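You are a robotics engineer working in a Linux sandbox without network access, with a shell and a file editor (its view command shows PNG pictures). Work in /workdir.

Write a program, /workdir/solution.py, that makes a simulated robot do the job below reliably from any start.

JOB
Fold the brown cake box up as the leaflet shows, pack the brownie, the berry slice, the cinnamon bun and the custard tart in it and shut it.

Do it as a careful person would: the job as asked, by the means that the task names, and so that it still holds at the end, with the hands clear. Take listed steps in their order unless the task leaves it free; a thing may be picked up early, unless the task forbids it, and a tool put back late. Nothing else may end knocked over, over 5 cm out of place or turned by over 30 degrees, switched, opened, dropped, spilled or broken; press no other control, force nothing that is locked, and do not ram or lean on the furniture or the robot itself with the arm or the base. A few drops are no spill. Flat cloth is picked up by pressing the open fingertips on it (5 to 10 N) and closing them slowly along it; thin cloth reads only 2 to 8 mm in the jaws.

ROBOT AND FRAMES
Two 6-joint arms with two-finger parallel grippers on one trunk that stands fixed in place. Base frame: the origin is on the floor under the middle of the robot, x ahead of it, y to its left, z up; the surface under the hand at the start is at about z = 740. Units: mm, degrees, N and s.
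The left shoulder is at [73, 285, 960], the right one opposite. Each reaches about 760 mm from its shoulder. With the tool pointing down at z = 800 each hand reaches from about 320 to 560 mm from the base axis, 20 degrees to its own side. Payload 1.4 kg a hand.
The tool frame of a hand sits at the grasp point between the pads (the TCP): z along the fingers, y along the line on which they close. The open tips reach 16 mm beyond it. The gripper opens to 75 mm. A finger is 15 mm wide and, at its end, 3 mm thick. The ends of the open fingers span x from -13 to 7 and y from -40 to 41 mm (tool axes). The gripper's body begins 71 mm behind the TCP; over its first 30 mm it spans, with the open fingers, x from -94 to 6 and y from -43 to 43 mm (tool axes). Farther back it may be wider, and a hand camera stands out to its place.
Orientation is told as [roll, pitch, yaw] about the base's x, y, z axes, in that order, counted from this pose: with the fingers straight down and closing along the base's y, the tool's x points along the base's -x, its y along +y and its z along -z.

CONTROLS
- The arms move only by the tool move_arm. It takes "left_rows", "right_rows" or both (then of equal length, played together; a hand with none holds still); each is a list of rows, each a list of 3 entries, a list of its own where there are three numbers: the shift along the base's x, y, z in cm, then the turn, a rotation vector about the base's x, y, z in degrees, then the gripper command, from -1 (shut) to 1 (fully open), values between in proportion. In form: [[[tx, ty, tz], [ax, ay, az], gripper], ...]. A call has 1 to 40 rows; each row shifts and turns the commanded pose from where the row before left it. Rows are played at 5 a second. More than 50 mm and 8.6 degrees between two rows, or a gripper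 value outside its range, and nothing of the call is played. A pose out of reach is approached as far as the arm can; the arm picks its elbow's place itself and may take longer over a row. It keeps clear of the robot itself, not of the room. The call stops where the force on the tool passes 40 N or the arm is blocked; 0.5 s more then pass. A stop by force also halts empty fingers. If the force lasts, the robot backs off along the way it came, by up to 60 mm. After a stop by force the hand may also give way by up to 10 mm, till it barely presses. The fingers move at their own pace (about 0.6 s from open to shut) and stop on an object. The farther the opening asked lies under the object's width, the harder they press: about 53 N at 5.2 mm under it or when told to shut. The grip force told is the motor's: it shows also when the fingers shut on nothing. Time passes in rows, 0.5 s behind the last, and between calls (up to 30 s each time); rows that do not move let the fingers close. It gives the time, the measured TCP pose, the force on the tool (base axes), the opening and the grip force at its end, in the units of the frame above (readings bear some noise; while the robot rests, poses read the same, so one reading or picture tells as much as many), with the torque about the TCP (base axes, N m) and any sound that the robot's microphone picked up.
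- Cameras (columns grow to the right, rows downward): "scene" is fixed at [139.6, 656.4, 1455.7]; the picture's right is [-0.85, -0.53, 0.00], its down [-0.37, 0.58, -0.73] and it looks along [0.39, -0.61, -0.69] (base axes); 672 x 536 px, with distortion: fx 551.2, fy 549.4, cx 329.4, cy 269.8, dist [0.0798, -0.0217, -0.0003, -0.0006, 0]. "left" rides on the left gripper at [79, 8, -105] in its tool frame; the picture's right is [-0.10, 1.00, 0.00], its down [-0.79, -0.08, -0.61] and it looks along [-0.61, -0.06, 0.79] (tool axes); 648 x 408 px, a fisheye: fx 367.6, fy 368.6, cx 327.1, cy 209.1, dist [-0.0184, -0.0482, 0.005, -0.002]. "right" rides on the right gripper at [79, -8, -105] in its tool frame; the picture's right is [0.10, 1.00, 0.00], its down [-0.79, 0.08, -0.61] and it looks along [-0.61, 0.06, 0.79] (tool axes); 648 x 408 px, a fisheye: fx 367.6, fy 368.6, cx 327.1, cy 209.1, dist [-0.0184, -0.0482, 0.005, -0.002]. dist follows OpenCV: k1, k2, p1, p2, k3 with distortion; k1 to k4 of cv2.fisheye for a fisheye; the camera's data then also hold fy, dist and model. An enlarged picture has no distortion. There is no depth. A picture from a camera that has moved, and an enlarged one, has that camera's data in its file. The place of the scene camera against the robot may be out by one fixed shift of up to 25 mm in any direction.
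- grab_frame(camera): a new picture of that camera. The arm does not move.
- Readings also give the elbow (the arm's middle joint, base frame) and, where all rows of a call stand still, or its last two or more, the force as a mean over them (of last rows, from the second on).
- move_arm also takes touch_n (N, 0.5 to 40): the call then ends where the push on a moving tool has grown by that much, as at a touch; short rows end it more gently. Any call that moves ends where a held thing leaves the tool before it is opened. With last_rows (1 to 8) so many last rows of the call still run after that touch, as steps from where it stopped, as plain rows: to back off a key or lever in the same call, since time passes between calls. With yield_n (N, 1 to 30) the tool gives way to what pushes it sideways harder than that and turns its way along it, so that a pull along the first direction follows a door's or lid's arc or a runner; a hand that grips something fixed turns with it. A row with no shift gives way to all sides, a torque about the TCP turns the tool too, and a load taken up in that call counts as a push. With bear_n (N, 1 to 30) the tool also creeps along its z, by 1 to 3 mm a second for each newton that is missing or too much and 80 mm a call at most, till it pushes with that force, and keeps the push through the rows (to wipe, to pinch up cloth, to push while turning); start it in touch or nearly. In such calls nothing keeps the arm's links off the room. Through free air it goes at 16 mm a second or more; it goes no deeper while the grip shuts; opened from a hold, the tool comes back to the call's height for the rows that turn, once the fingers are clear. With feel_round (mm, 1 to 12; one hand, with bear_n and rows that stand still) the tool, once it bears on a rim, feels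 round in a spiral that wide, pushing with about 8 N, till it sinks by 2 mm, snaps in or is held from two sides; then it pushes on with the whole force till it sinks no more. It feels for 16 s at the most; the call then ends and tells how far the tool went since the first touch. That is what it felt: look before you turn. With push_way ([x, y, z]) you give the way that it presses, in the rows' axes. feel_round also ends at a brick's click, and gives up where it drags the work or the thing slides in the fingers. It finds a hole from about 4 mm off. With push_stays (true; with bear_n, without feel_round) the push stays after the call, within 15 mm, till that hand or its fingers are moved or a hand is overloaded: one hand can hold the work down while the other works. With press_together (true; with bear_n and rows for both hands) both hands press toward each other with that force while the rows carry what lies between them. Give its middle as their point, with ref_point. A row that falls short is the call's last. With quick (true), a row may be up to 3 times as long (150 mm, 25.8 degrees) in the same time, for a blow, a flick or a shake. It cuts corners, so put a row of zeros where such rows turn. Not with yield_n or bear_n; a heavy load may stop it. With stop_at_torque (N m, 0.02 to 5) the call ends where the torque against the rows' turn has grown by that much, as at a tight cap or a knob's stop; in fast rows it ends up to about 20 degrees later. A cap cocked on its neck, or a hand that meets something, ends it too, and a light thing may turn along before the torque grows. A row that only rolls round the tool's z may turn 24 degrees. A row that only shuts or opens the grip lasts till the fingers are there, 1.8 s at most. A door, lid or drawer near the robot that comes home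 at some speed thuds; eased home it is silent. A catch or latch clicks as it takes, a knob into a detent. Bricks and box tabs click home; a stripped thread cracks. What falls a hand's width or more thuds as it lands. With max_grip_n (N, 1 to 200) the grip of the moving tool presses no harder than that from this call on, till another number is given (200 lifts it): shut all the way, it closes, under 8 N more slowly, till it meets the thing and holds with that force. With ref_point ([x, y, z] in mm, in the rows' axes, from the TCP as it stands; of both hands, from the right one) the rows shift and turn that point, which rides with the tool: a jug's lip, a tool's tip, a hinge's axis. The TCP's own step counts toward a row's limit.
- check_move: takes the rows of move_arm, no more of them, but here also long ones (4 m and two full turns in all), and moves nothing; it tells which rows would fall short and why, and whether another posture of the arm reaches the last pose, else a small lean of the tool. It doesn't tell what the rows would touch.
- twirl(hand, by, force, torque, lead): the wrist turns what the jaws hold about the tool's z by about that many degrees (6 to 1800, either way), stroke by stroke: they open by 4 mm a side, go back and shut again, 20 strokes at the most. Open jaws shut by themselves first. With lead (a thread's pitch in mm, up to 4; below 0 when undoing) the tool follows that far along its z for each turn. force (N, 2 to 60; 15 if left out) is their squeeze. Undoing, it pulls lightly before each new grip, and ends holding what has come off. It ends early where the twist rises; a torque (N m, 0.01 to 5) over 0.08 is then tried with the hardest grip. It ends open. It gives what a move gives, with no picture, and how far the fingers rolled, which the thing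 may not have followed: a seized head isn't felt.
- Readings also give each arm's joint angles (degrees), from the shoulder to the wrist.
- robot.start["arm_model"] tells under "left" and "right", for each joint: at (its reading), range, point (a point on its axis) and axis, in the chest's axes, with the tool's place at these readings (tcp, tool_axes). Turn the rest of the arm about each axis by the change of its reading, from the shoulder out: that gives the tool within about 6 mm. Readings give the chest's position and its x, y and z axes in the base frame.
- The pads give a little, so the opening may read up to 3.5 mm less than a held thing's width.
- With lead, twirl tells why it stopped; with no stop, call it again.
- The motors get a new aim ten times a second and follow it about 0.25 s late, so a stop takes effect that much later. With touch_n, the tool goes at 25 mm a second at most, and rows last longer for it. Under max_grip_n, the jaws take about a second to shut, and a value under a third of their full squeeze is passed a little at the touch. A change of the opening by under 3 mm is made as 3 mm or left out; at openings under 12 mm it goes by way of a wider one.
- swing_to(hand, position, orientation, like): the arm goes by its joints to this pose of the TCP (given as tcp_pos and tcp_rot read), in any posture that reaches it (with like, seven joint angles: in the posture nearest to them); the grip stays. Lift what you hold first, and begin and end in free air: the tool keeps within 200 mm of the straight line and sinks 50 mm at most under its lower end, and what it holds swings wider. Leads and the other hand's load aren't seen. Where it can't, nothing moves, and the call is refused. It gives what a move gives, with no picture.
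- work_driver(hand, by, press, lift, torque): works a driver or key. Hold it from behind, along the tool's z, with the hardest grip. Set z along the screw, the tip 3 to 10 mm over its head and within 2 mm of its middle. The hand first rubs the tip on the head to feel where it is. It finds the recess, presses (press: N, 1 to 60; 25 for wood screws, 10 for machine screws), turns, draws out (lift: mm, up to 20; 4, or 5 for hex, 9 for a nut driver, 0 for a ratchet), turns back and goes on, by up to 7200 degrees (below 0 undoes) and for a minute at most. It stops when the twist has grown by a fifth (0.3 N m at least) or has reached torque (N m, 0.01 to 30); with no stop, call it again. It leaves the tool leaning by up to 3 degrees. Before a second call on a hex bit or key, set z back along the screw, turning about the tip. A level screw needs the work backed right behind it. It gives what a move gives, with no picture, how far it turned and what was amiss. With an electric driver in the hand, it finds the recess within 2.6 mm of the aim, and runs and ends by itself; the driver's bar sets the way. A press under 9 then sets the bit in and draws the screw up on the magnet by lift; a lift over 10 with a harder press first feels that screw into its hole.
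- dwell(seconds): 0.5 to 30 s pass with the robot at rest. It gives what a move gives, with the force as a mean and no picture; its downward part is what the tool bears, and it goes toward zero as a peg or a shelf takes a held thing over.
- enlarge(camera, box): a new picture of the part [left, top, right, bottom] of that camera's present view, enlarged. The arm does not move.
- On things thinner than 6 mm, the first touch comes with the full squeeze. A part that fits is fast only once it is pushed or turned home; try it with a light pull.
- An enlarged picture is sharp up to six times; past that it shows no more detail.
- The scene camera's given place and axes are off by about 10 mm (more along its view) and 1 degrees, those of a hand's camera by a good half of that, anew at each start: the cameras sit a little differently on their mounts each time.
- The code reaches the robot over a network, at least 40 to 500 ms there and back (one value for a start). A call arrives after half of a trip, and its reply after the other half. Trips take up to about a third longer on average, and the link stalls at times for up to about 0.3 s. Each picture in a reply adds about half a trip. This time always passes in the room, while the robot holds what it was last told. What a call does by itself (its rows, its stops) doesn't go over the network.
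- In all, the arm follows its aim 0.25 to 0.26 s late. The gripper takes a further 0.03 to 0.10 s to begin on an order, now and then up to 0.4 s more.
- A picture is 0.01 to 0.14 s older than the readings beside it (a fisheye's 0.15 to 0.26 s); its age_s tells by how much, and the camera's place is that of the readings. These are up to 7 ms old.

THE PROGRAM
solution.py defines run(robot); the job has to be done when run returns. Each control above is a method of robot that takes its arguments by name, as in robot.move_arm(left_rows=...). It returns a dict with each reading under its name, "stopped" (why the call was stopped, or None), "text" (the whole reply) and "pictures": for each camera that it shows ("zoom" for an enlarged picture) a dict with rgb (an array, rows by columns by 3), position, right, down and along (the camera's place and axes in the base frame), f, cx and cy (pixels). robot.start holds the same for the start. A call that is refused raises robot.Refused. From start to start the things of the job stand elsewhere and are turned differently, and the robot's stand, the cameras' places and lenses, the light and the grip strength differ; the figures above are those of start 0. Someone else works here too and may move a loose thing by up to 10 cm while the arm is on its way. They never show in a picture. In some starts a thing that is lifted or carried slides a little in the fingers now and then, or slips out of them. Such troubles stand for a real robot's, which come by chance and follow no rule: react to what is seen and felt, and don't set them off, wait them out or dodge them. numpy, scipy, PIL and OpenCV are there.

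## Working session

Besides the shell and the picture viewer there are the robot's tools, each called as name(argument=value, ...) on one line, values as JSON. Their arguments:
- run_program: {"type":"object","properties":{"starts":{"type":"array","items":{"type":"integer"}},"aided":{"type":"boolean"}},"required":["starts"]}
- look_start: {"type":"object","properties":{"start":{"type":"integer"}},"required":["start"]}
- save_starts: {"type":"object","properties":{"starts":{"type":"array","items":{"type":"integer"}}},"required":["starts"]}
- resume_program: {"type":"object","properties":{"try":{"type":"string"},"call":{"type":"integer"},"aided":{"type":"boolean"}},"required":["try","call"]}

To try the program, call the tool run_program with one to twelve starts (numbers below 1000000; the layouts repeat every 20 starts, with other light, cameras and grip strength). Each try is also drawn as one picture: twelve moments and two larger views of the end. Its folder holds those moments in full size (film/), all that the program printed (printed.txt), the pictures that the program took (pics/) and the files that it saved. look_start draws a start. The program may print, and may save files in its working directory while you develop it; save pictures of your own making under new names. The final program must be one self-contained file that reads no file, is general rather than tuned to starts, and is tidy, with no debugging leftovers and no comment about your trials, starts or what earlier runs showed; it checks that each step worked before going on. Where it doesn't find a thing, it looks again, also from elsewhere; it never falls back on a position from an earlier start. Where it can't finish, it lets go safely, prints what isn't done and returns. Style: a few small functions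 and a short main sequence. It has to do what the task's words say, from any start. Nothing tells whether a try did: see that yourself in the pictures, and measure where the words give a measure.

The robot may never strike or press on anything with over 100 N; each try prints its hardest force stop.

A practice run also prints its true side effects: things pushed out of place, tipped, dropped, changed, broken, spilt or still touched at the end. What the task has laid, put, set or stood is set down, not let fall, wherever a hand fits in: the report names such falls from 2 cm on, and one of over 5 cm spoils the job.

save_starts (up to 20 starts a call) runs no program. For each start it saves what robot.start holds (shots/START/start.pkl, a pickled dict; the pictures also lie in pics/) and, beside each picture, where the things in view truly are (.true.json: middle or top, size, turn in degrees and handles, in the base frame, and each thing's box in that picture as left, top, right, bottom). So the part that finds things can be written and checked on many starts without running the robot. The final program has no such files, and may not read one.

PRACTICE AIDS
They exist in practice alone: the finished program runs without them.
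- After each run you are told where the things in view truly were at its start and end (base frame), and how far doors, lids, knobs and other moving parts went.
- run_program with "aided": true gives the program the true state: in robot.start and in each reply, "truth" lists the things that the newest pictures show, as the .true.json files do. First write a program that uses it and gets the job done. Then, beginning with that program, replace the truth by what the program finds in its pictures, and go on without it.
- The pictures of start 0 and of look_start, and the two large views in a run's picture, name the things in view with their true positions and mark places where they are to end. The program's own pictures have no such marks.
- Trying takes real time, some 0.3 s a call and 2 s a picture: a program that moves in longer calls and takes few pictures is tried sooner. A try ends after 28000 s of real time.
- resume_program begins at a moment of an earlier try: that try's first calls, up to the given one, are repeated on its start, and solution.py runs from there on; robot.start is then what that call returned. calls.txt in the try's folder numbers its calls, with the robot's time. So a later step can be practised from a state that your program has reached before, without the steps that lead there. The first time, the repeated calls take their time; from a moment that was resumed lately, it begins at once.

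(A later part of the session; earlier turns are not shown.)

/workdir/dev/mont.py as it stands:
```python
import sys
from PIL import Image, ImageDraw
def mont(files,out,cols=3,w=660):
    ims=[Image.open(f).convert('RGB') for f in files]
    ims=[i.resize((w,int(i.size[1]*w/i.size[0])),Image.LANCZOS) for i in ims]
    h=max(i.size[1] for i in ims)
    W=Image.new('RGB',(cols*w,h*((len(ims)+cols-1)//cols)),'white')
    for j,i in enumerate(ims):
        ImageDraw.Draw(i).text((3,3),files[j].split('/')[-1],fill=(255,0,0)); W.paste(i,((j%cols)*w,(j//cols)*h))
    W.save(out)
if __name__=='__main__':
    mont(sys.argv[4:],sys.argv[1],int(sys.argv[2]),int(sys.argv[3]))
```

run_program(starts=[0,5,11,17], aided=true)

```text
start 0: the program ran to its end; ended at 450 s after 298 calls; force stops 3, the hardest at 46 N; side effects: none; picture: runs/070_start0/film.png
truly, at the start (base frame, mm): brown cake box middle [326.0, 50.0, 741.0], turned -36.0 degrees; brownie middle [448.0, -179.0, 759.0], turned -60.0 degrees; brown cake box inside top [327.0, 51.0, 743.0], turned -36.0 degrees; berry slice middle [490.0, -258.0, 759.0], turned -66.0 degrees; cinnamon bun middle [365.0, -223.0, 761.0], turned -43.0 degrees; custard tart middle [407.0, -300.0, 759.0], turned -63.0 degrees; brown cake box front wall middle [258.0, -46.0, 741.0], turned to -0.0 degrees (shut 90.0, open 0.0); brown cake box wall top middle [241.0, -69.0, 741.0], turned to -0.0 degrees (shut 90.0, open 0.0); brown cake box inner wall middle [224.0, -92.0, 741.0], turned to 0.0 degrees (shut 90.0, open 0.0); brown cake box left front ear middle [167.0, 20.0, 741.0], turned to -0.0 degrees (shut 90.0, open 0.0); brown cake box left side middle [235.0, 115.0, 741.0], turned to 0.0 degrees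 (shut 90.0, open 0.0); brown cake box right front ear middle [349.0, -111.0, 741.0], turned to -0.0 degrees (shut 90.0, open 0.0); brown cake box right side middle [417.0, -16.0, 741.0], turned to 0.0 degrees (shut 90.0, open 0.0); serving slate middle [428.0, -240.0, 744.0], turned -63.0 degrees; brown cake box back wall middle [395.0, 145.0, 741.0], turned to -0.0 degrees (shut 90.0, open 0.0); brown cake box left back ear middle [304.0, 210.0, 741.0], turned to 0.0 degrees (shut 90.0, open 0.0)
truly, at the end (base frame, mm): brown cake box middle [308.0, 42.0, 742.0], turned -36.0 degrees; brownie middle [448.0, -179.0, 759.0], turned -60.0 degrees; brown cake box inside top [309.0, 43.0, 743.0], turned -36.0 degrees; berry slice middle [490.0, -258.0, 759.0], turned -66.0 degrees; cinnamon bun middle [365.0, -223.0, 761.0], turned -43.0 degrees; custard tart middle [407.0, -300.0, 759.0], turned -63.0 degrees; brown cake box left side middle [236.0, 95.0, 767.0], turned to 82.7 degrees (shut 90.0, open 0.0); brown cake box left back ear middle [305.0, 189.0, 767.0], turned to 0.5 degrees (shut 90.0, open 0.0); brown cake box back wall middle [378.0, 136.0, 742.0], turned to 0.1 degrees (shut 90.0, open 0.0); brown cake box left front ear middle [167.0, 0.0, 767.0], turned to 0.4 degrees (shut 90.0, open 0.0); brown cake box front wall middle [239.0, -53.0, 742.0], turned to 0.0 degrees (shut 90.0, open 0.0); brown cake box right side middle [382.0, -12.0, 767.0], turned to 79.4 degrees (shut 90.0, open 0.0); brown cake box left lid wing middle [363.0, 290.0, 742.0], turned to 0.0 degrees (shut 90.0, open 0.0); brown cake box right back ear middle [451.0, 82.0, 767.0], turned to 0.1 degrees (shut 90.0, open 0.0); brown cake box wall top middle [222.0, -76.0, 742.0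], turned to -0.0 degrees (shut 90.0, open 0.0); brown cake box lid middle [444.0, 227.0, 742.0], turned to -0.1 degrees (shut 90.0, open 0.0)
truly, parts that move: brown cake box front wall turns from 90 (shut) to 0 (open) degrees: -0 at the start, -0 to 0.3 on the way, 0 at the end; brown cake box wall top turns from 90 (shut) to 0 (open) degrees: -0 at the start, -0 to -0 on the way, -0 at the end; brown cake box inner wall turns from 90 (shut) to 0 (open) degrees: 0 at the start, 0 to 0 on the way, -0 at the end; brown cake box left front ear turns from 90 (shut) to 0 (open) degrees: -0 at the start, -11.6 to 0.4 on the way, 0.4 at the end; brown cake box left side turns from 90 (shut) to 0 (open) degrees: 0 at the start, 0 to 140.1 on the way, 82.7 at the end; brown cake box right front ear turns from 90 (shut) to 0 (open) degrees: -0 at the start, -7.6 to 0.1 on the way, 0.1 at the end; brown cake box right side turns from 90 (shut) to 0 (open) degrees: 0 at the start, 0 to 138.4 on the way, 79.4 at the end; brown cake box back wall turns from 90 (shut) to 0 (open) degrees: -0 at the start, -0 to 0.1 on the way, 0.1 at the end
 bite 78 in 54: [-51.6   1.5] 102(-54,54/0;-0,-19) 115(-59,52/0;-2,-16) 122(-58,46/0;-1,-18) 128(-58,40/0;-1,-17) 135(-58,35/0;1,-19) 138(-55,31/3;-2,-13) 105(-41,26/0;-1,-3) rest 80 ear 0
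B[293 80 740.8 -37.8 side+=89] T[277 85 742 -37.0 side+=80]
  room 19 (35, 1, -10)
  bite -0 in 17: [-16.8  -2.4] 26(-15,65/8;-4,-28) 39(-14,61/7;-3,-21) 44(-10,56/6;-5,-17) 18(-8,49/0;-3,-19) 18(-8,45/0;-4,-19) 18(-7,37/0;-1,-17) 18(-7,32/0;-3,-18) 18(-7,24/0;-2,-16) rest 18 ear 0
  bite 16 in 18: [-11.8  -3.5] 42(-13,58/11;-3,-28) 54(-10,53/6;-3,-17) 59(-7,49/6;-3,-17) 60(-4,45/15;-5,-18) 60(-4,45/14;-2,-18) 60(-4,45/14;-1,-20) 60(-4,45/15;-1,-19) 60(-4,45/14;-1,-20) rest 32 ear 0
  bite 32 in 23: [-17.7  -2.3] 58(-18,55/0;-4,-25) 74(-18,50/0;-4,-22) 85(-17,44/0;-2,-21) 98(-17,37/0;-2,-21) 105(-17,31/0;-0,-19) 113(-16,24/0;-1,-20) rest 59 ear 0
  bite 58 in 38: [-33.5  -1.7] 83(-33,53/0;-3,-22) 98(-33,46/0;-3,-18) 110(-33,39/0;-2,-22) 117(-32,33/0;-4,-19) 123(-32,28/0;-2,-22) 128(-32,25/0;-1,-21) 134(-31,22/0;-1,-20) rest 74 ear -0
  bite 73 in 50: [-44.9  -2.7] 93(-46,56/0;-3,-26) 109(-46,48/0;-0,-22) 118(-46,43/0;-3,-21) 123(-46,39/0;-2,-19) 130(-46,34/0;-2,-20) 137(-45,29/2;-1,-18) 139(-41,25/4;-0,-15) 139(-40,25/4;2,-19) rest 80 ear -1
  ! 349 ['stopped in row 3: the force at 42 N']
  bite 79 in 55: [-47.6  -3.8] 91(-43,54/0;1,-14) rest 80 ear -1
  bite 80 in 55: [-50.   -2.7] 100(-51,54/0;-3,-27) 117(-51,48/0;-2,-21) 124(-51,42/0;-3,-18) 131(-51,37/0;-3,-17) 137(-50,32/1;1,-18) 140(-46,28/3;0,-16) 140(-39,24/4;0,-18) rest 82 ear -1
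  bite 82 in 55: [-47.7  -3.9] 97(-49,55/0;-3,-25) 116(-49,47/0;-0,-24) 123(-49,41/0;-1,-23) 128(-49,38/0;1,-23) 129(-44,32/0;-3,-16) 137(-43,27/2;2,-19) 138(-39,24/4;2,-19) 138(-35,22/5;-0,-17) rest 82 ear -1
  ! 417 ['stopped in row 1: the held thing left the tool; the commanded pose is now the measured one']
  bite 82 in 55: [-50.8  -2.1] 100(-51,54/0;-3,-25) 118(-51,48/0;-1,-23) 124(-51,43/0;1,-21) 130(-51,37/0;-0,-22) 137(-50,33/1;0,-19) 140(-46,28/4;1,-17) 114(-42,22/0;-1,-23) 108(-41,20/0;-1,-31) rest 82 ear 0
  ! 443 ['stopped in row 1: the held thing left the tool; the commanded pose is now the measured one']
  bite 82 in 55: [-49.6  -2.8] 99(-50,54/0;-3,-28) 118(-51,47/0;-2,-22) 124(-51,42/0;-2,-20) 131(-51,37/0;-4,-20) 138(-50,32/1;-0,-18) 140(-46,27/4;1,-17) 111(-42,23/0;-2,-23) 106(-41,18/0;-1,-33) rest 83 ear 0
B[301 51 741.7 -37.2 side-=82 ear+-=3] T[308 42 742 -36.0 side-=83]
== mark b call 298 450s T[308 42 742 -36.0 ]

start 5: the program ran to its end; ended at 383 s after 246 calls; force stops 6, the hardest at 56 N; side effects: none; picture: runs/070_start5/film.png
truly, at the start (base frame, mm): brown cake box middle [423.0, 240.0, 741.0], turned 2.0 degrees; brownie middle [516.0, -66.0, 759.0], turned -34.0 degrees; brown cake box inside top [423.0, 242.0, 743.0], turned 2.0 degrees; berry slice middle [587.0, -119.0, 759.0], turned -40.0 degrees; cinnamon bun middle [459.0, -141.0, 761.0], turned -17.0 degrees; custard tart middle [530.0, -193.0, 759.0], turned -37.0 degrees; brown cake box left side middle [311.0, 237.0, 741.0], turned to 0.0 degrees (shut 90.0, open 0.0); brown cake box left front ear middle [315.0, 120.0, 741.0], turned to -0.0 degrees (shut 90.0, open 0.0); brown cake box front wall middle [427.0, 123.0, 741.0],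 turned to -0.0 degrees (shut 90.0, open 0.0); brown cake box wall top middle [427.0, 94.0, 741.0], turned to -0.0 degrees (shut 90.0, open 0.0); brown cake box inner wall middle [428.0, 66.0, 741.0], turned to 0.0 degrees (shut 90.0, open 0.0); brown cake box left back ear middle [308.0, 354.0, 741.0], turned to 0.0 degrees (shut 90.0, open 0.0); brown cake box back wall middle [420.0, 358.0, 741.0], turned to -0.0 degrees (shut 90.0, open 0.0); brown cake box right side middle [535.0, 243.0, 741.0], turned to 0.0 degrees (shut 90.0, open 0.0); brown cake box right front ear middle [538.0, 126.0, 741.0], turned to -0.0 degrees (shut 90.0, open 0.0); brown cake box right back ear middle [532.0, 360.0, 741.0], turned to 0.0 degrees (shut 90.0, open 0.0)
truly, at the end (base frame, mm): brown cake box middle [371.0, 260.0, 742.0], turned -8.0 degrees; brown cake box inside top [371.0, 261.0, 743.0], turned -8.0 degrees; berry slice middle [587.0, -119.0, 759.0], turned -40.0 degrees; cinnamon bun middle [459.0, -141.0, 761.0], turned -17.0 degrees; custard tart middle [530.0, -193.0, 759.0], turned -37.0 degrees; brown cake box left side middle [281.0, 272.0, 767.0], turned to 80.3 degrees (shut 90.0, open 0.0); brown cake box left back ear middle [297.0, 388.0, 767.0], turned to -1.0 degrees (shut 90.0, open 0.0); brown cake box back wall middle [387.0, 376.0, 742.0], turned to -0.0 degrees (shut 90.0, open 0.0); brown cake box left front ear middle [264.0, 156.0, 767.0], turned to -0.9 degrees (shut 90.0, open 0.0); brown cake box right side middle [461.0, 247.0, 767.0], turned to 80.8 degrees (shut 90.0, open 0.0); brown cake box front wall middle [354.0, 144.0, 742.0], turned to 0.0 degrees (shut 90.0, open 0.0); brown cake box right back ear middle [477.0, 363.0, 767.0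], turned to -1.0 degrees (shut 90.0, open 0.0); brown cake box left lid wing middle [302.0, 504.0, 742.0], turned to 0.0 degrees (shut 90.0, open 0.0); brown cake box wall top middle [350.0, 115.0, 742.0], turned to -0.0 degrees (shut 90.0, open 0.0); brown cake box lid middle [403.0, 487.0, 741.0], turned to 0.0 degrees (shut 90.0, open 0.0); brown cake box inner wall middle [346.0, 87.0, 742.0], turned to -0.0 degrees (shut 90.0, open 0.0)
truly, parts that move: brown cake box left side turns from 90 (shut) to 0 (open) degrees: 0 at the start, 0 to 140.1 on the way, 80.3 at the end; brown cake box left front ear turns from 90 (shut) to 0 (open) degrees: -0 at the start, -11.4 to 0.1 on the way, -0.9 at the end; brown cake box front wall turns from 90 (shut) to 0 (open) degrees: -0 at the start, -0 to 0.4 on the way, 0 at the end; brown cake box wall top turns from 90 (shut) to 0 (open) degrees: -0 at the start, -0 to -0 on the way, -0 at the end; brown cake box inner wall turns from 90 (shut) to 0 (open) degrees: 0 at the start, 0 to 0 on the way, -0 at the end; brown cake box left back ear turns from 90 (shut) to 0 (open) degrees: 0 at the start, -11.4 to 0.1 on the way, -1 at the end; brown cake box back wall turns from 90 (shut) to 0 (open) degrees: -0 at the start, -0 to 0.1 on the way, -0 at the end; brown cake box right side turns from 90 (shut) to 0 (open) degrees: 0 at the start, 0 to 141.3 on the way, 80.8 at the end
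 one']
  ! 149 ['stopped in row 3: the force at 46 N']
  bite 74 in 50: [-49.8  -0.2] 102(-54,54/0;-1,-24) 117(-55,50/0;1,-22) 122(-56,46/0;1,-21) 128(-56,41/0;1,-23) 135(-55,35/0;5,-26) 139(-52,31/3;4,-22) 113(-31,29/1;0,-3) rest 79 ear 0
  ! 163 ['stopped in row 3: the force at 49 N']
  bite 80 in 55: [-56.2   0.7] 106(-50,54/0;2,-16) rest 79 ear 0
  ! 174 ['stopped in row 3: the force at 56 N']
  bite 79 in 55: [-55.4   0.9] 104(-50,54/0;2,-16) rest 79 ear 0
  ! 188 ['stopped in row 5: the force at 41 N']
  bite 79 in 55: [-65.2  -2.8] 95(-56,55/0;4,-18) rest 79 ear 0
  ! 201 ['stopped in row 5: the force at 42 N']
  bite 78 in 54: [-63.2  -3.5] 89(-54,57/0;2,-17) rest 79 ear 0
  bite 80 in 55: [-54.5   1.2] 102(-60,57/0;-1,-25) 112(-61,57/0;-0,-20) 119(-61,51/0;-1,-19) 126(-61,45/0;-1,-20) 132(-62,39/0;1,-21) 139(-58,33/3;4,-22) 141(-52,28/4;0,-19) 140(-41,24/4;1,-19) rest 82 ear -1
B[362 262 740.8 -7.5 side+=80] T[354 260 742 -9.0 side+=82]
  room 31 (0, 1, 10)
  bite -1 in 17: [-17.1   3.6] 26(-18,64/9;-4,-16) 14(-17,57/0;-4,-14) 14(-17,50/0;-5,-15) 14(-17,42/0;-5,-12) 14(-18,37/0;-5,-15) 14(-18,29/0;-0,-16) 14(-18,21/0;-1,-16) 14(-18,17/0;-5,-14) rest 14 ear 0
  room 30 (35, 1, -10)
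  bite 11 in 17: [-14.6   3.3] 38(-15,60/10;-3,-22) 51(-13,56/6;-3,-18) 55(-10,52/5;-5,-15) 54(-8,46/16;-6,-15) 55(-8,46/14;-5,-17) 55(-8,46/14;-4,-18) 55(-8,46/14;-4,-17) 55(-8,46/14;-2,-19) rest 28 ear 0
  room 31 (35, 1, 0)
  ! 293 ['stopped in row 1: the held thing left the tool; the commanded pose is now the measured one']
  bite 32 in 23: [-21.3   2.6] 54(-21,60/0;-3,-24) 70(-21,54/0;-2,-21) 73(-19,49/0;-4,-18) 36(-17,42/0;-1,-22) 36(-17,38/0;1,-26) 36(-17,34/0;1,-27) 36(-16,29/0;-0,-25) 36(-16,24/0;2,-25) rest 36 ear 0
  room 31 (35, -1, 10)
  bite 38 in 26: [-22.7   2.2] 66(-20,53/0;-2,-19) 82(-21,48/0;-1,-21) 93(-21,42/0;-2,-20) 105(-21,35/0;-1,-18) 112(-20,28/0;-3,-16) rest 57 ear 0
  room 30 (35, 1, 10)
  bite 57 in 37: [-34.4   1.9] 85(-37,55/0;-3,-21) 101(-38,48/0;-2,-17) 112(-38,42/0;-2,-15) 120(-38,38/0;-4,-16) 119(-37,36/0;0,-20) 123(-37,32/0;-4,-16) 129(-37,28/0;-3,-16) 136(-36,24/4;1,-18) rest 74 ear -1
  room 30 (0, -1, 0)
  bite 76 in 52: [-47.7   2.4] 101(-49,53/0;-2,-23) 118(-50,47/0;-2,-20) 125(-50,41/0;-2,-18) 134(-49,35/0;-1,-19) 138(-48,31/2;-1,-17) 139(-44,28/4;-1,-16) 140(-41,26/5;2,-17) rest 80 ear -1
  room 30 (35, 1, 10)
CRASH Trouble('the left hand does not see the box') [('fold_side', 927), ('approach', 790)] T[371 260 742 -8.0 side-=80]

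start 11: the program ran to its end; ended at 200 s after 121 calls; force stops 2, the hardest at 50 N; side effects: none; picture: runs/070_start11/film.png
truly, at the start (base frame, mm): brown cake box middle [282.0, 141.0, 741.0], turned -10.0 degrees; brownie middle [297.0, -278.0, 759.0], turned 138.0 degrees; brown cake box inside top [282.0, 143.0, 743.0], turned -10.0 degrees; berry slice middle [234.0, -215.0, 759.0], turned 132.0 degrees; cinnamon bun middle [363.0, -211.0, 761.0], turned 155.0 degrees; custard tart middle [300.0, -150.0, 759.0], turned 135.0 degrees; brown cake box front wall middle [261.0, 25.0, 741.0], turned to -0.0 degrees (shut 90.0, open 0.0); brown cake box right front ear middle [372.0, 6.0, 741.0], turned to -0.0 degrees (shut 90.0, open 0.0); brown cake box right side middle [392.0, 121.0, 741.0], turned to 0.0 degrees (shut 90.0, open 0.0); brown cake box wall top middle [256.0, -3.0, 741.0], turned to -0.0 degrees (shut 90.0, open 0.0); brown cake box inner wall middle [251.0, -31.0, 741.0], turned to 0.0 degrees (shut 90.0, open 0.0); serving slate middle [298.0, -213.0, 744.0], turned 135.0 degrees; brown cake box left front ear middle [151.0, 45.0, 741.0], turned to -0.0 degrees (shut 90.0, open 0.0); brown cake box left side middle [171.0, 161.0, 741.0], turned to 0.0 degrees (shut 90.0, open 0.0); brown cake box back wall middle [302.0, 256.0, 741.0], turned to -0.0 degrees (shut 90.0, open 0.0); brown cake box right back ear middle [413.0, 236.0, 741.0], turned to 0.0 degrees (shut 90.0, open 0.0)
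truly, at the end (base frame, mm): brown cake box middle [239.0, 154.0, 742.0], turned -16.0 degrees; brownie middle [297.0, -278.0, 759.0], turned 138.0 degrees; brown cake box inside top [240.0, 155.0, 743.0], turned -16.0 degrees; berry slice middle [234.0, -215.0, 759.0], turned 132.0 degrees; cinnamon bun middle [363.0, -211.0, 761.0], turned 155.0 degrees; custard tart middle [300.0, -150.0, 759.0], turned 135.0 degrees; brown cake box right side middle [328.0, 129.0, 767.0], turned to 78.3 degrees (shut 90.0, open 0.0); brown cake box right front ear middle [296.0, 16.0, 766.0], turned to -1.1 degrees (shut 90.0, open 0.0); brown cake box right back ear middle [360.0, 241.0, 766.0], turned to -1.1 degrees (shut 90.0, open 0.0); brown cake box front wall middle [207.0, 41.0, 742.0], turned to 0.0 degrees (shut 90.0, open 0.0); brown cake box back wall middle [271.0, 267.0, 742.0], turned to 0.0 degrees (shut 90.0, open 0.0); brown cake box wall top middle [200.0, 13.0, 742.0], turned to -0.0 degrees (shut 90.0, open 0.0); brown cake box inner wall middle [192.0, -14.0, 742.0], turned to -0.0 degrees (shut 90.0, open 0.0); brown cake box right lid wing middle [401.0, 350.0, 742.0], turned to 0.0 degrees (shut 90.0, open 0.0); brown cake box left side middle [131.0, 184.0, 742.0], turned to 0.1 degrees (shut 90.0, open 0.0); brown cake box lid middle [302.0, 374.0, 742.0], turned to -0.0 degrees (shut 90.0, open 0.0)
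truly, parts that move: brown cake box front wall turns from 90 (shut) to 0 (open) degrees: -0 at the start, -0 to -0 on the way, 0 at the end; brown cake box right front ear turns from 90 (shut) to 0 (open) degrees: -0 at the start, -4.2 to -0 on the way, -1.1 at the end; brown cake box right side turns from 90 (shut) to 0 (open) degrees: 0 at the start, 0 to 137.1 on the way, 78.3 at the end; brown cake box wall top turns from 90 (shut) to 0 (open) degrees: -0 at the start, -0 to -0 on the way, -0 at the end; brown cake box inner wall turns from 90 (shut) to 0 (open) degrees: 0 at the start, 0 to 0 on the way, -0 at the end; brown cake box left front ear turns from 90 (shut) to 0 (open) degrees: -0 at the start, -0 to -0 on the way, 0 at the end; brown cake box left side turns from 90 (shut) to 0 (open) degrees: 0 at the start, 0 to 0.1 on the way, 0.1 at the end; brown cake box back wall turns from 90 (shut) to 0 (open) degrees: -0 at the start, -0 to 0.1 on the way, 0 at the end
== mark a call 0 0s T[282 141 741 -10.0 ]
True True True True False False B[282 135 740.2 -10.6 ]
  room 25 (0, -1, -10)
  bite -1 in 17: [-18.1   1. ] 2(-20,59/0;-1,-23) 2(-21,53/0;2,-24) 2(-21,45/0;3,-23) 2(-21,40/0;3,-22) 2(-22,36/0;3,-24) 2(-21,32/0;4,-24) 2(-21,27/0;5,-25) 2(-20,23/0;4,-25) rest 2 ear 0
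  bite 0 in 17: [-18.1   0.8] 28(-21,64/8;-1,-26) 40(-18,58/4;-5,-16) 17(-16,54/0;-1,-20) 17(-16,45/0;2,-20) 17(-16,38/0;0,-21) 17(-16,34/0;3,-22) 17(-17,30/0;2,-21) 17(-17,26/0;4,-23) rest 17 ear 0
  ! 109 ['stopped in row 1: the held thing left the tool; the commanded pose is now the measured one']
  ! 112 ['stopped in row 1: the force at 41 N']
  bite 12 in 17: [-17.1   0.6] 42(-20,60/7;-0,-24) 57(-19,56/4;-3,-17) 62(-16,52/5;-4,-17) 30(-19,45/0;6,-31) 30(-7,40/0;1,-2) rest 30 ear 0
  bite 32 in 23: [-25.3   0.9] 60(-30,61/0;-2,-22) 75(-29,55/0;-2,-19) 85(-27,49/0;-4,-15) 97(-28,43/0;-5,-13) 105(-28,36/0;-3,-17) 113(-27,29/0;-2,-17) 121(-27,22/0;1,-21) 113(-29,26/0;5,-25) 118(-29,22/0;4,-26) 120(-29,20/0;1,-23) 121(-28,19/0;4,-24) rest 68 ear 0
  bite 68 in 46: [-48.8   0.9] 99(-54,53/0;-1,-26) 114(-54,46/0;-0,-22) 112(-56,52/0;2,-26) 118(-55,46/0;2,-22) 124(-55,41/0;0,-20) 130(-53,35/0;2,-21) rest 74 ear 0
  ! 176 ['stopped in row 2: the force at 50 N']
  bite 73 in 50: [-51.8   0.8] 102(-58,54/0;-0,-27) 99(-48,57/0;2,-9) rest 74 ear 0
  ! 191 ["left hand out of reach: row 1 (row 1: the arm would meet the robot's body; short by 5.0 mm and 1.0 degrees)"]
  ! 192 ["left hand out of reach: row 1 (row 1: the arm would meet the robot's body; short by 3.0 mm and 0.0 degrees)"]
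  bite 74 in 50: [-52.1   1. ] 102(-57,54/0;-1,-26) 113(-57,53/0;-1,-19) 118(-56,48/0;-1,-15) 124(-56,43/0;-1,-16) 132(-56,37/0;-4,-10) 137(-55,32/4;-2,-10) 136(-53,26/2;-3,-9) rest 78 ear -1
CRASH Trouble('the left hand does not see the box') [('fold_side', 927), ('approach', 790)] T[239 154 742 -16.0 side+=78]

start 17: the program ran to its end; ended at 181 s after 95 calls; force stops 1, the hardest at 40 N; side effects: none; picture: runs/070_start17/film.png
truly, at the start (base frame, mm): brown cake box middle [431.0, 277.0, 741.0], turned -25.0 degrees; brownie middle [533.0, -55.0, 759.0], turned -95.0 degrees; brown cake box inside top [432.0, 279.0, 743.0], turned -25.0 degrees; berry slice middle [521.0, -144.0, 759.0], turned -101.0 degrees; cinnamon bun middle [440.0, -43.0, 761.0], turned -78.0 degrees; custard tart middle [429.0, -130.0, 759.0], turned -98.0 degrees; brown cake box front wall middle [383.0, 171.0, 741.0], turned to -0.0 degrees (shut 90.0, open 0.0); brown cake box wall top middle [371.0, 144.0, 741.0], turned to -0.0 degrees (shut 90.0, open 0.0); brown cake box inner wall middle [359.0, 118.0, 741.0], turned to 0.0 degrees (shut 90.0, open 0.0); brown cake box left front ear middle [281.0, 217.0, 741.0], turned to -0.0 degrees (shut 90.0, open 0.0); brown cake box left side middle [329.0, 324.0, 741.0], turned to 0.0 degrees (shut 90.0, open 0.0); brown cake box right front ear middle [485.0, 124.0, 741.0], turned to -0.0 degrees (shut 90.0, open 0.0); brown cake box right side middle [533.0, 231.0, 741.0], turned to 0.0 degrees (shut 90.0, open 0.0); brown cake box back wall middle [480.0, 384.0, 741.0], turned to -0.0 degrees (shut 90.0, open 0.0); brown cake box left back ear middle [378.0, 430.0, 741.0], turned to 0.0 degrees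 (shut 90.0, open 0.0); brown cake box right back ear middle [582.0, 337.0, 741.0], turned to 0.0 degrees (shut 90.0, open 0.0)
truly, at the end (base frame, mm): brown cake box middle [404.0, 293.0, 742.0], turned -26.0 degrees; brownie middle [533.0, -55.0, 759.0], turned -95.0 degrees; brown cake box inside top [405.0, 294.0, 743.0], turned -26.0 degrees; berry slice middle [521.0, -144.0, 759.0], turned -101.0 degrees; cinnamon bun middle [440.0, -43.0, 761.0], turned -78.0 degrees; custard tart middle [429.0, -130.0, 759.0], turned -98.0 degrees; brown cake box right side middle [487.0, 252.0, 767.0], turned to 77.9 degrees (shut 90.0, open 0.0); brown cake box right back ear middle [539.0, 357.0, 766.0], turned to -0.1 degrees (shut 90.0, open 0.0); brown cake box right front ear middle [434.0, 147.0, 766.0], turned to -0.1 degrees (shut 90.0, open 0.0); brown cake box back wall middle [456.0, 398.0, 742.0], turned to 0.0 degrees (shut 90.0, open 0.0); brown cake box front wall middle [352.0, 188.0, 742.0], turned to 0.0 degrees (shut 90.0, open 0.0); brown cake box wall top middle [339.0, 162.0, 742.0], turned to -0.0 degrees (shut 90.0, open 0.0); brown cake box inner wall middle [327.0, 137.0, 742.0], turned to -0.0 degrees (shut 90.0, open 0.0); leaflet middle [750.0, 253.0, 873.0], turned -101.0 degrees; brown cake box left side middle [304.0, 343.0, 742.0], turned to 0.0 degrees (shut 90.0, open 0.0); brown cake box right lid wing middle [599.0, 456.0, 742.0], turned to 0.0 degrees (shut 90.0, open 0.0)
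truly, parts that move: brown cake box front wall turns from 90 (shut) to 0 (open) degrees: -0 at the start, -0 to 0.3 on the way, 0 at the end; brown cake box wall top turns from 90 (shut) to 0 (open) degrees: -0 at the start, -0 to -0 on the way, -0 at the end; brown cake box inner wall turns from 90 (shut) to 0 (open) degrees: 0 at the start, 0 to 0 on the way, -0 at the end; brown cake box left front ear turns from 90 (shut) to 0 (open) degrees: -0 at the start, -0 to 0.1 on the way, 0.1 at the end; brown cake box left side turns from 90 (shut) to 0 (open) degrees: 0 at the start, 0 to 0 on the way, 0 at the end; brown cake box right front ear turns from 90 (shut) to 0 (open) degrees: -0 at the start, -4.4 to -0 on the way, -0.1 at the end; brown cake box right side turns from 90 (shut) to 0 (open) degrees: 0 at the start, 0 to 136.9 on the way, 77.9 at the end; brown cake box back wall turns from 90 (shut) to 0 (open) degrees: -0 at the start, -0 to 0.1 on the way, 0 at the end
== mark a call 0 0s T[431 277 741 -25.0 ]
True True True True False False B[432 274 740.8 -24.8 ]
  room 36 (0, -1, 10)
  bite -0 in 17: [-17.6   1.2] 4(-19,60/0;0,-24) 4(-20,54/0;2,-25) 4(-20,46/0;4,-25) 4(-21,41/0;4,-25) 4(-20,34/0;3,-25) 4(-19,26/0;4,-24) 4(-18,19/0;5,-26) 4(-19,19/0;4,-24) rest 4 ear 0
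  ! 89 ['stopped in row 1: the force at 40 N']
  bite 3 in 17: [-18.7   0.5] 33(-22,63/8;-1,-26) 48(-20,59/6;1,-25) 21(-8,55/0;-0,-2) rest 21 ear 0
  bite 19 in 19: [-20.    0.5] 47(-23,60/6;-2,-25) 61(-21,55/1;-2,-22) 66(-17,50/6;-5,-16) 65(-14,44/15;0,-19) 65(-14,44/15;1,-24) 65(-15,44/15;1,-24) 65(-16,44/15;3,-25) 65(-16,44/15;4,-28) rest 36 ear 0
  bite 36 in 25: [-26.1   0.9] 70(-30,54/0;-1,-27) 87(-31,48/0;0,-26) 99(-30,41/0;0,-23) 110(-29,35/0;0,-19) 118(-29,28/0;4,-24) 122(-29,24/0;4,-25) 115(-29,28/0;3,-25) 118(-29,25/0;2,-24) 122(-29,21/0;2,-24) 124(-28,19/0;5,-28) rest 71 ear 0
  ! 172 ['stopped in row 1: the held thing left the tool; the commanded pose is now the measured one']
  bite 70 in 47: [-48.2   1.1] 95(-53,56/0;0,-25) 110(-53,49/0;-1,-22) 112(-53,51/0;0,-23) 119(-53,45/0;2,-25) 126(-53,39/0;2,-24) 132(-52,33/0;4,-25) 137(-50,30/2;5,-26) 113(-48,26/0;-2,-24) rest 78 ear -0
CRASH Trouble('the left hand does not see the box') [('fold_side', 927), ('approach', 790)] T[404 293 742 -26.0 side+=78]
```

```bash
cd /workdir
for s in 5 11 17; do ls runs/070_start$s/v*.jpg | tail -2; done > tmp/l.txt; ls runs/070_start0/v*.jpg | sed -n '12,16p'; cat tmp/l.txt; python3 dev/mont.py tmp/a.png 3 648 $(sed -n '1p;3p;5p' tmp/l.txt) $(ls runs/070_start0/v*.jpg | sed -n '13,15p')
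```

```text
runs/070_start0/v087_left.jpg
runs/070_start0/v101_left.jpg
runs/070_start0/v118_left.jpg
runs/070_start0/v136_left.jpg
runs/070_start0/v138_left.jpg
runs/070_start5/v233_left.jpg
runs/070_start5/v247_left.jpg
runs/070_start11/v122_left.jpg
runs/070_start11/v123_left.jpg
runs/070_start17/v079_left.jpg
runs/070_start17/v096_left.jpg
```

View /workdir/tmp/a.png

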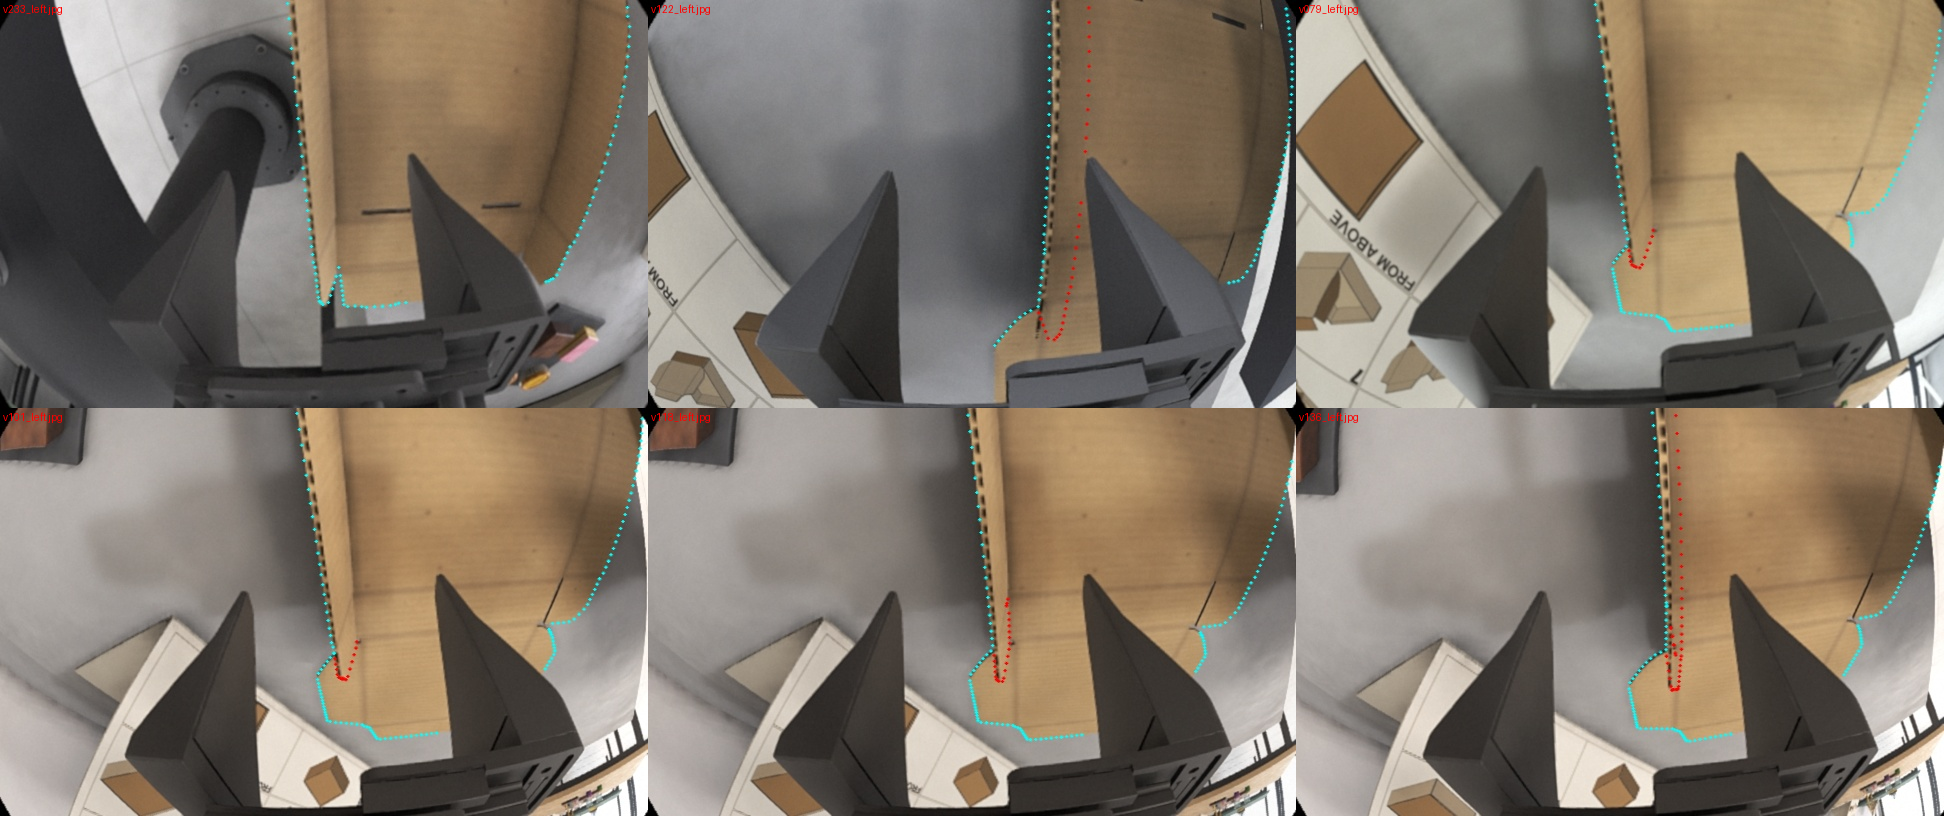

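```bash
cd /workdir; F=""; for s in 0 5 11 17; do F="$F $(ls runs/070_start$s/pics/*_left.png | sed -n '3,5p') $(ls runs/070_start$s/pics/*_right.png | sed -n '2,3p')"; done; python3 dev/mont.py tmp/a.png 5 400 $F
```

```text
(no output)
```

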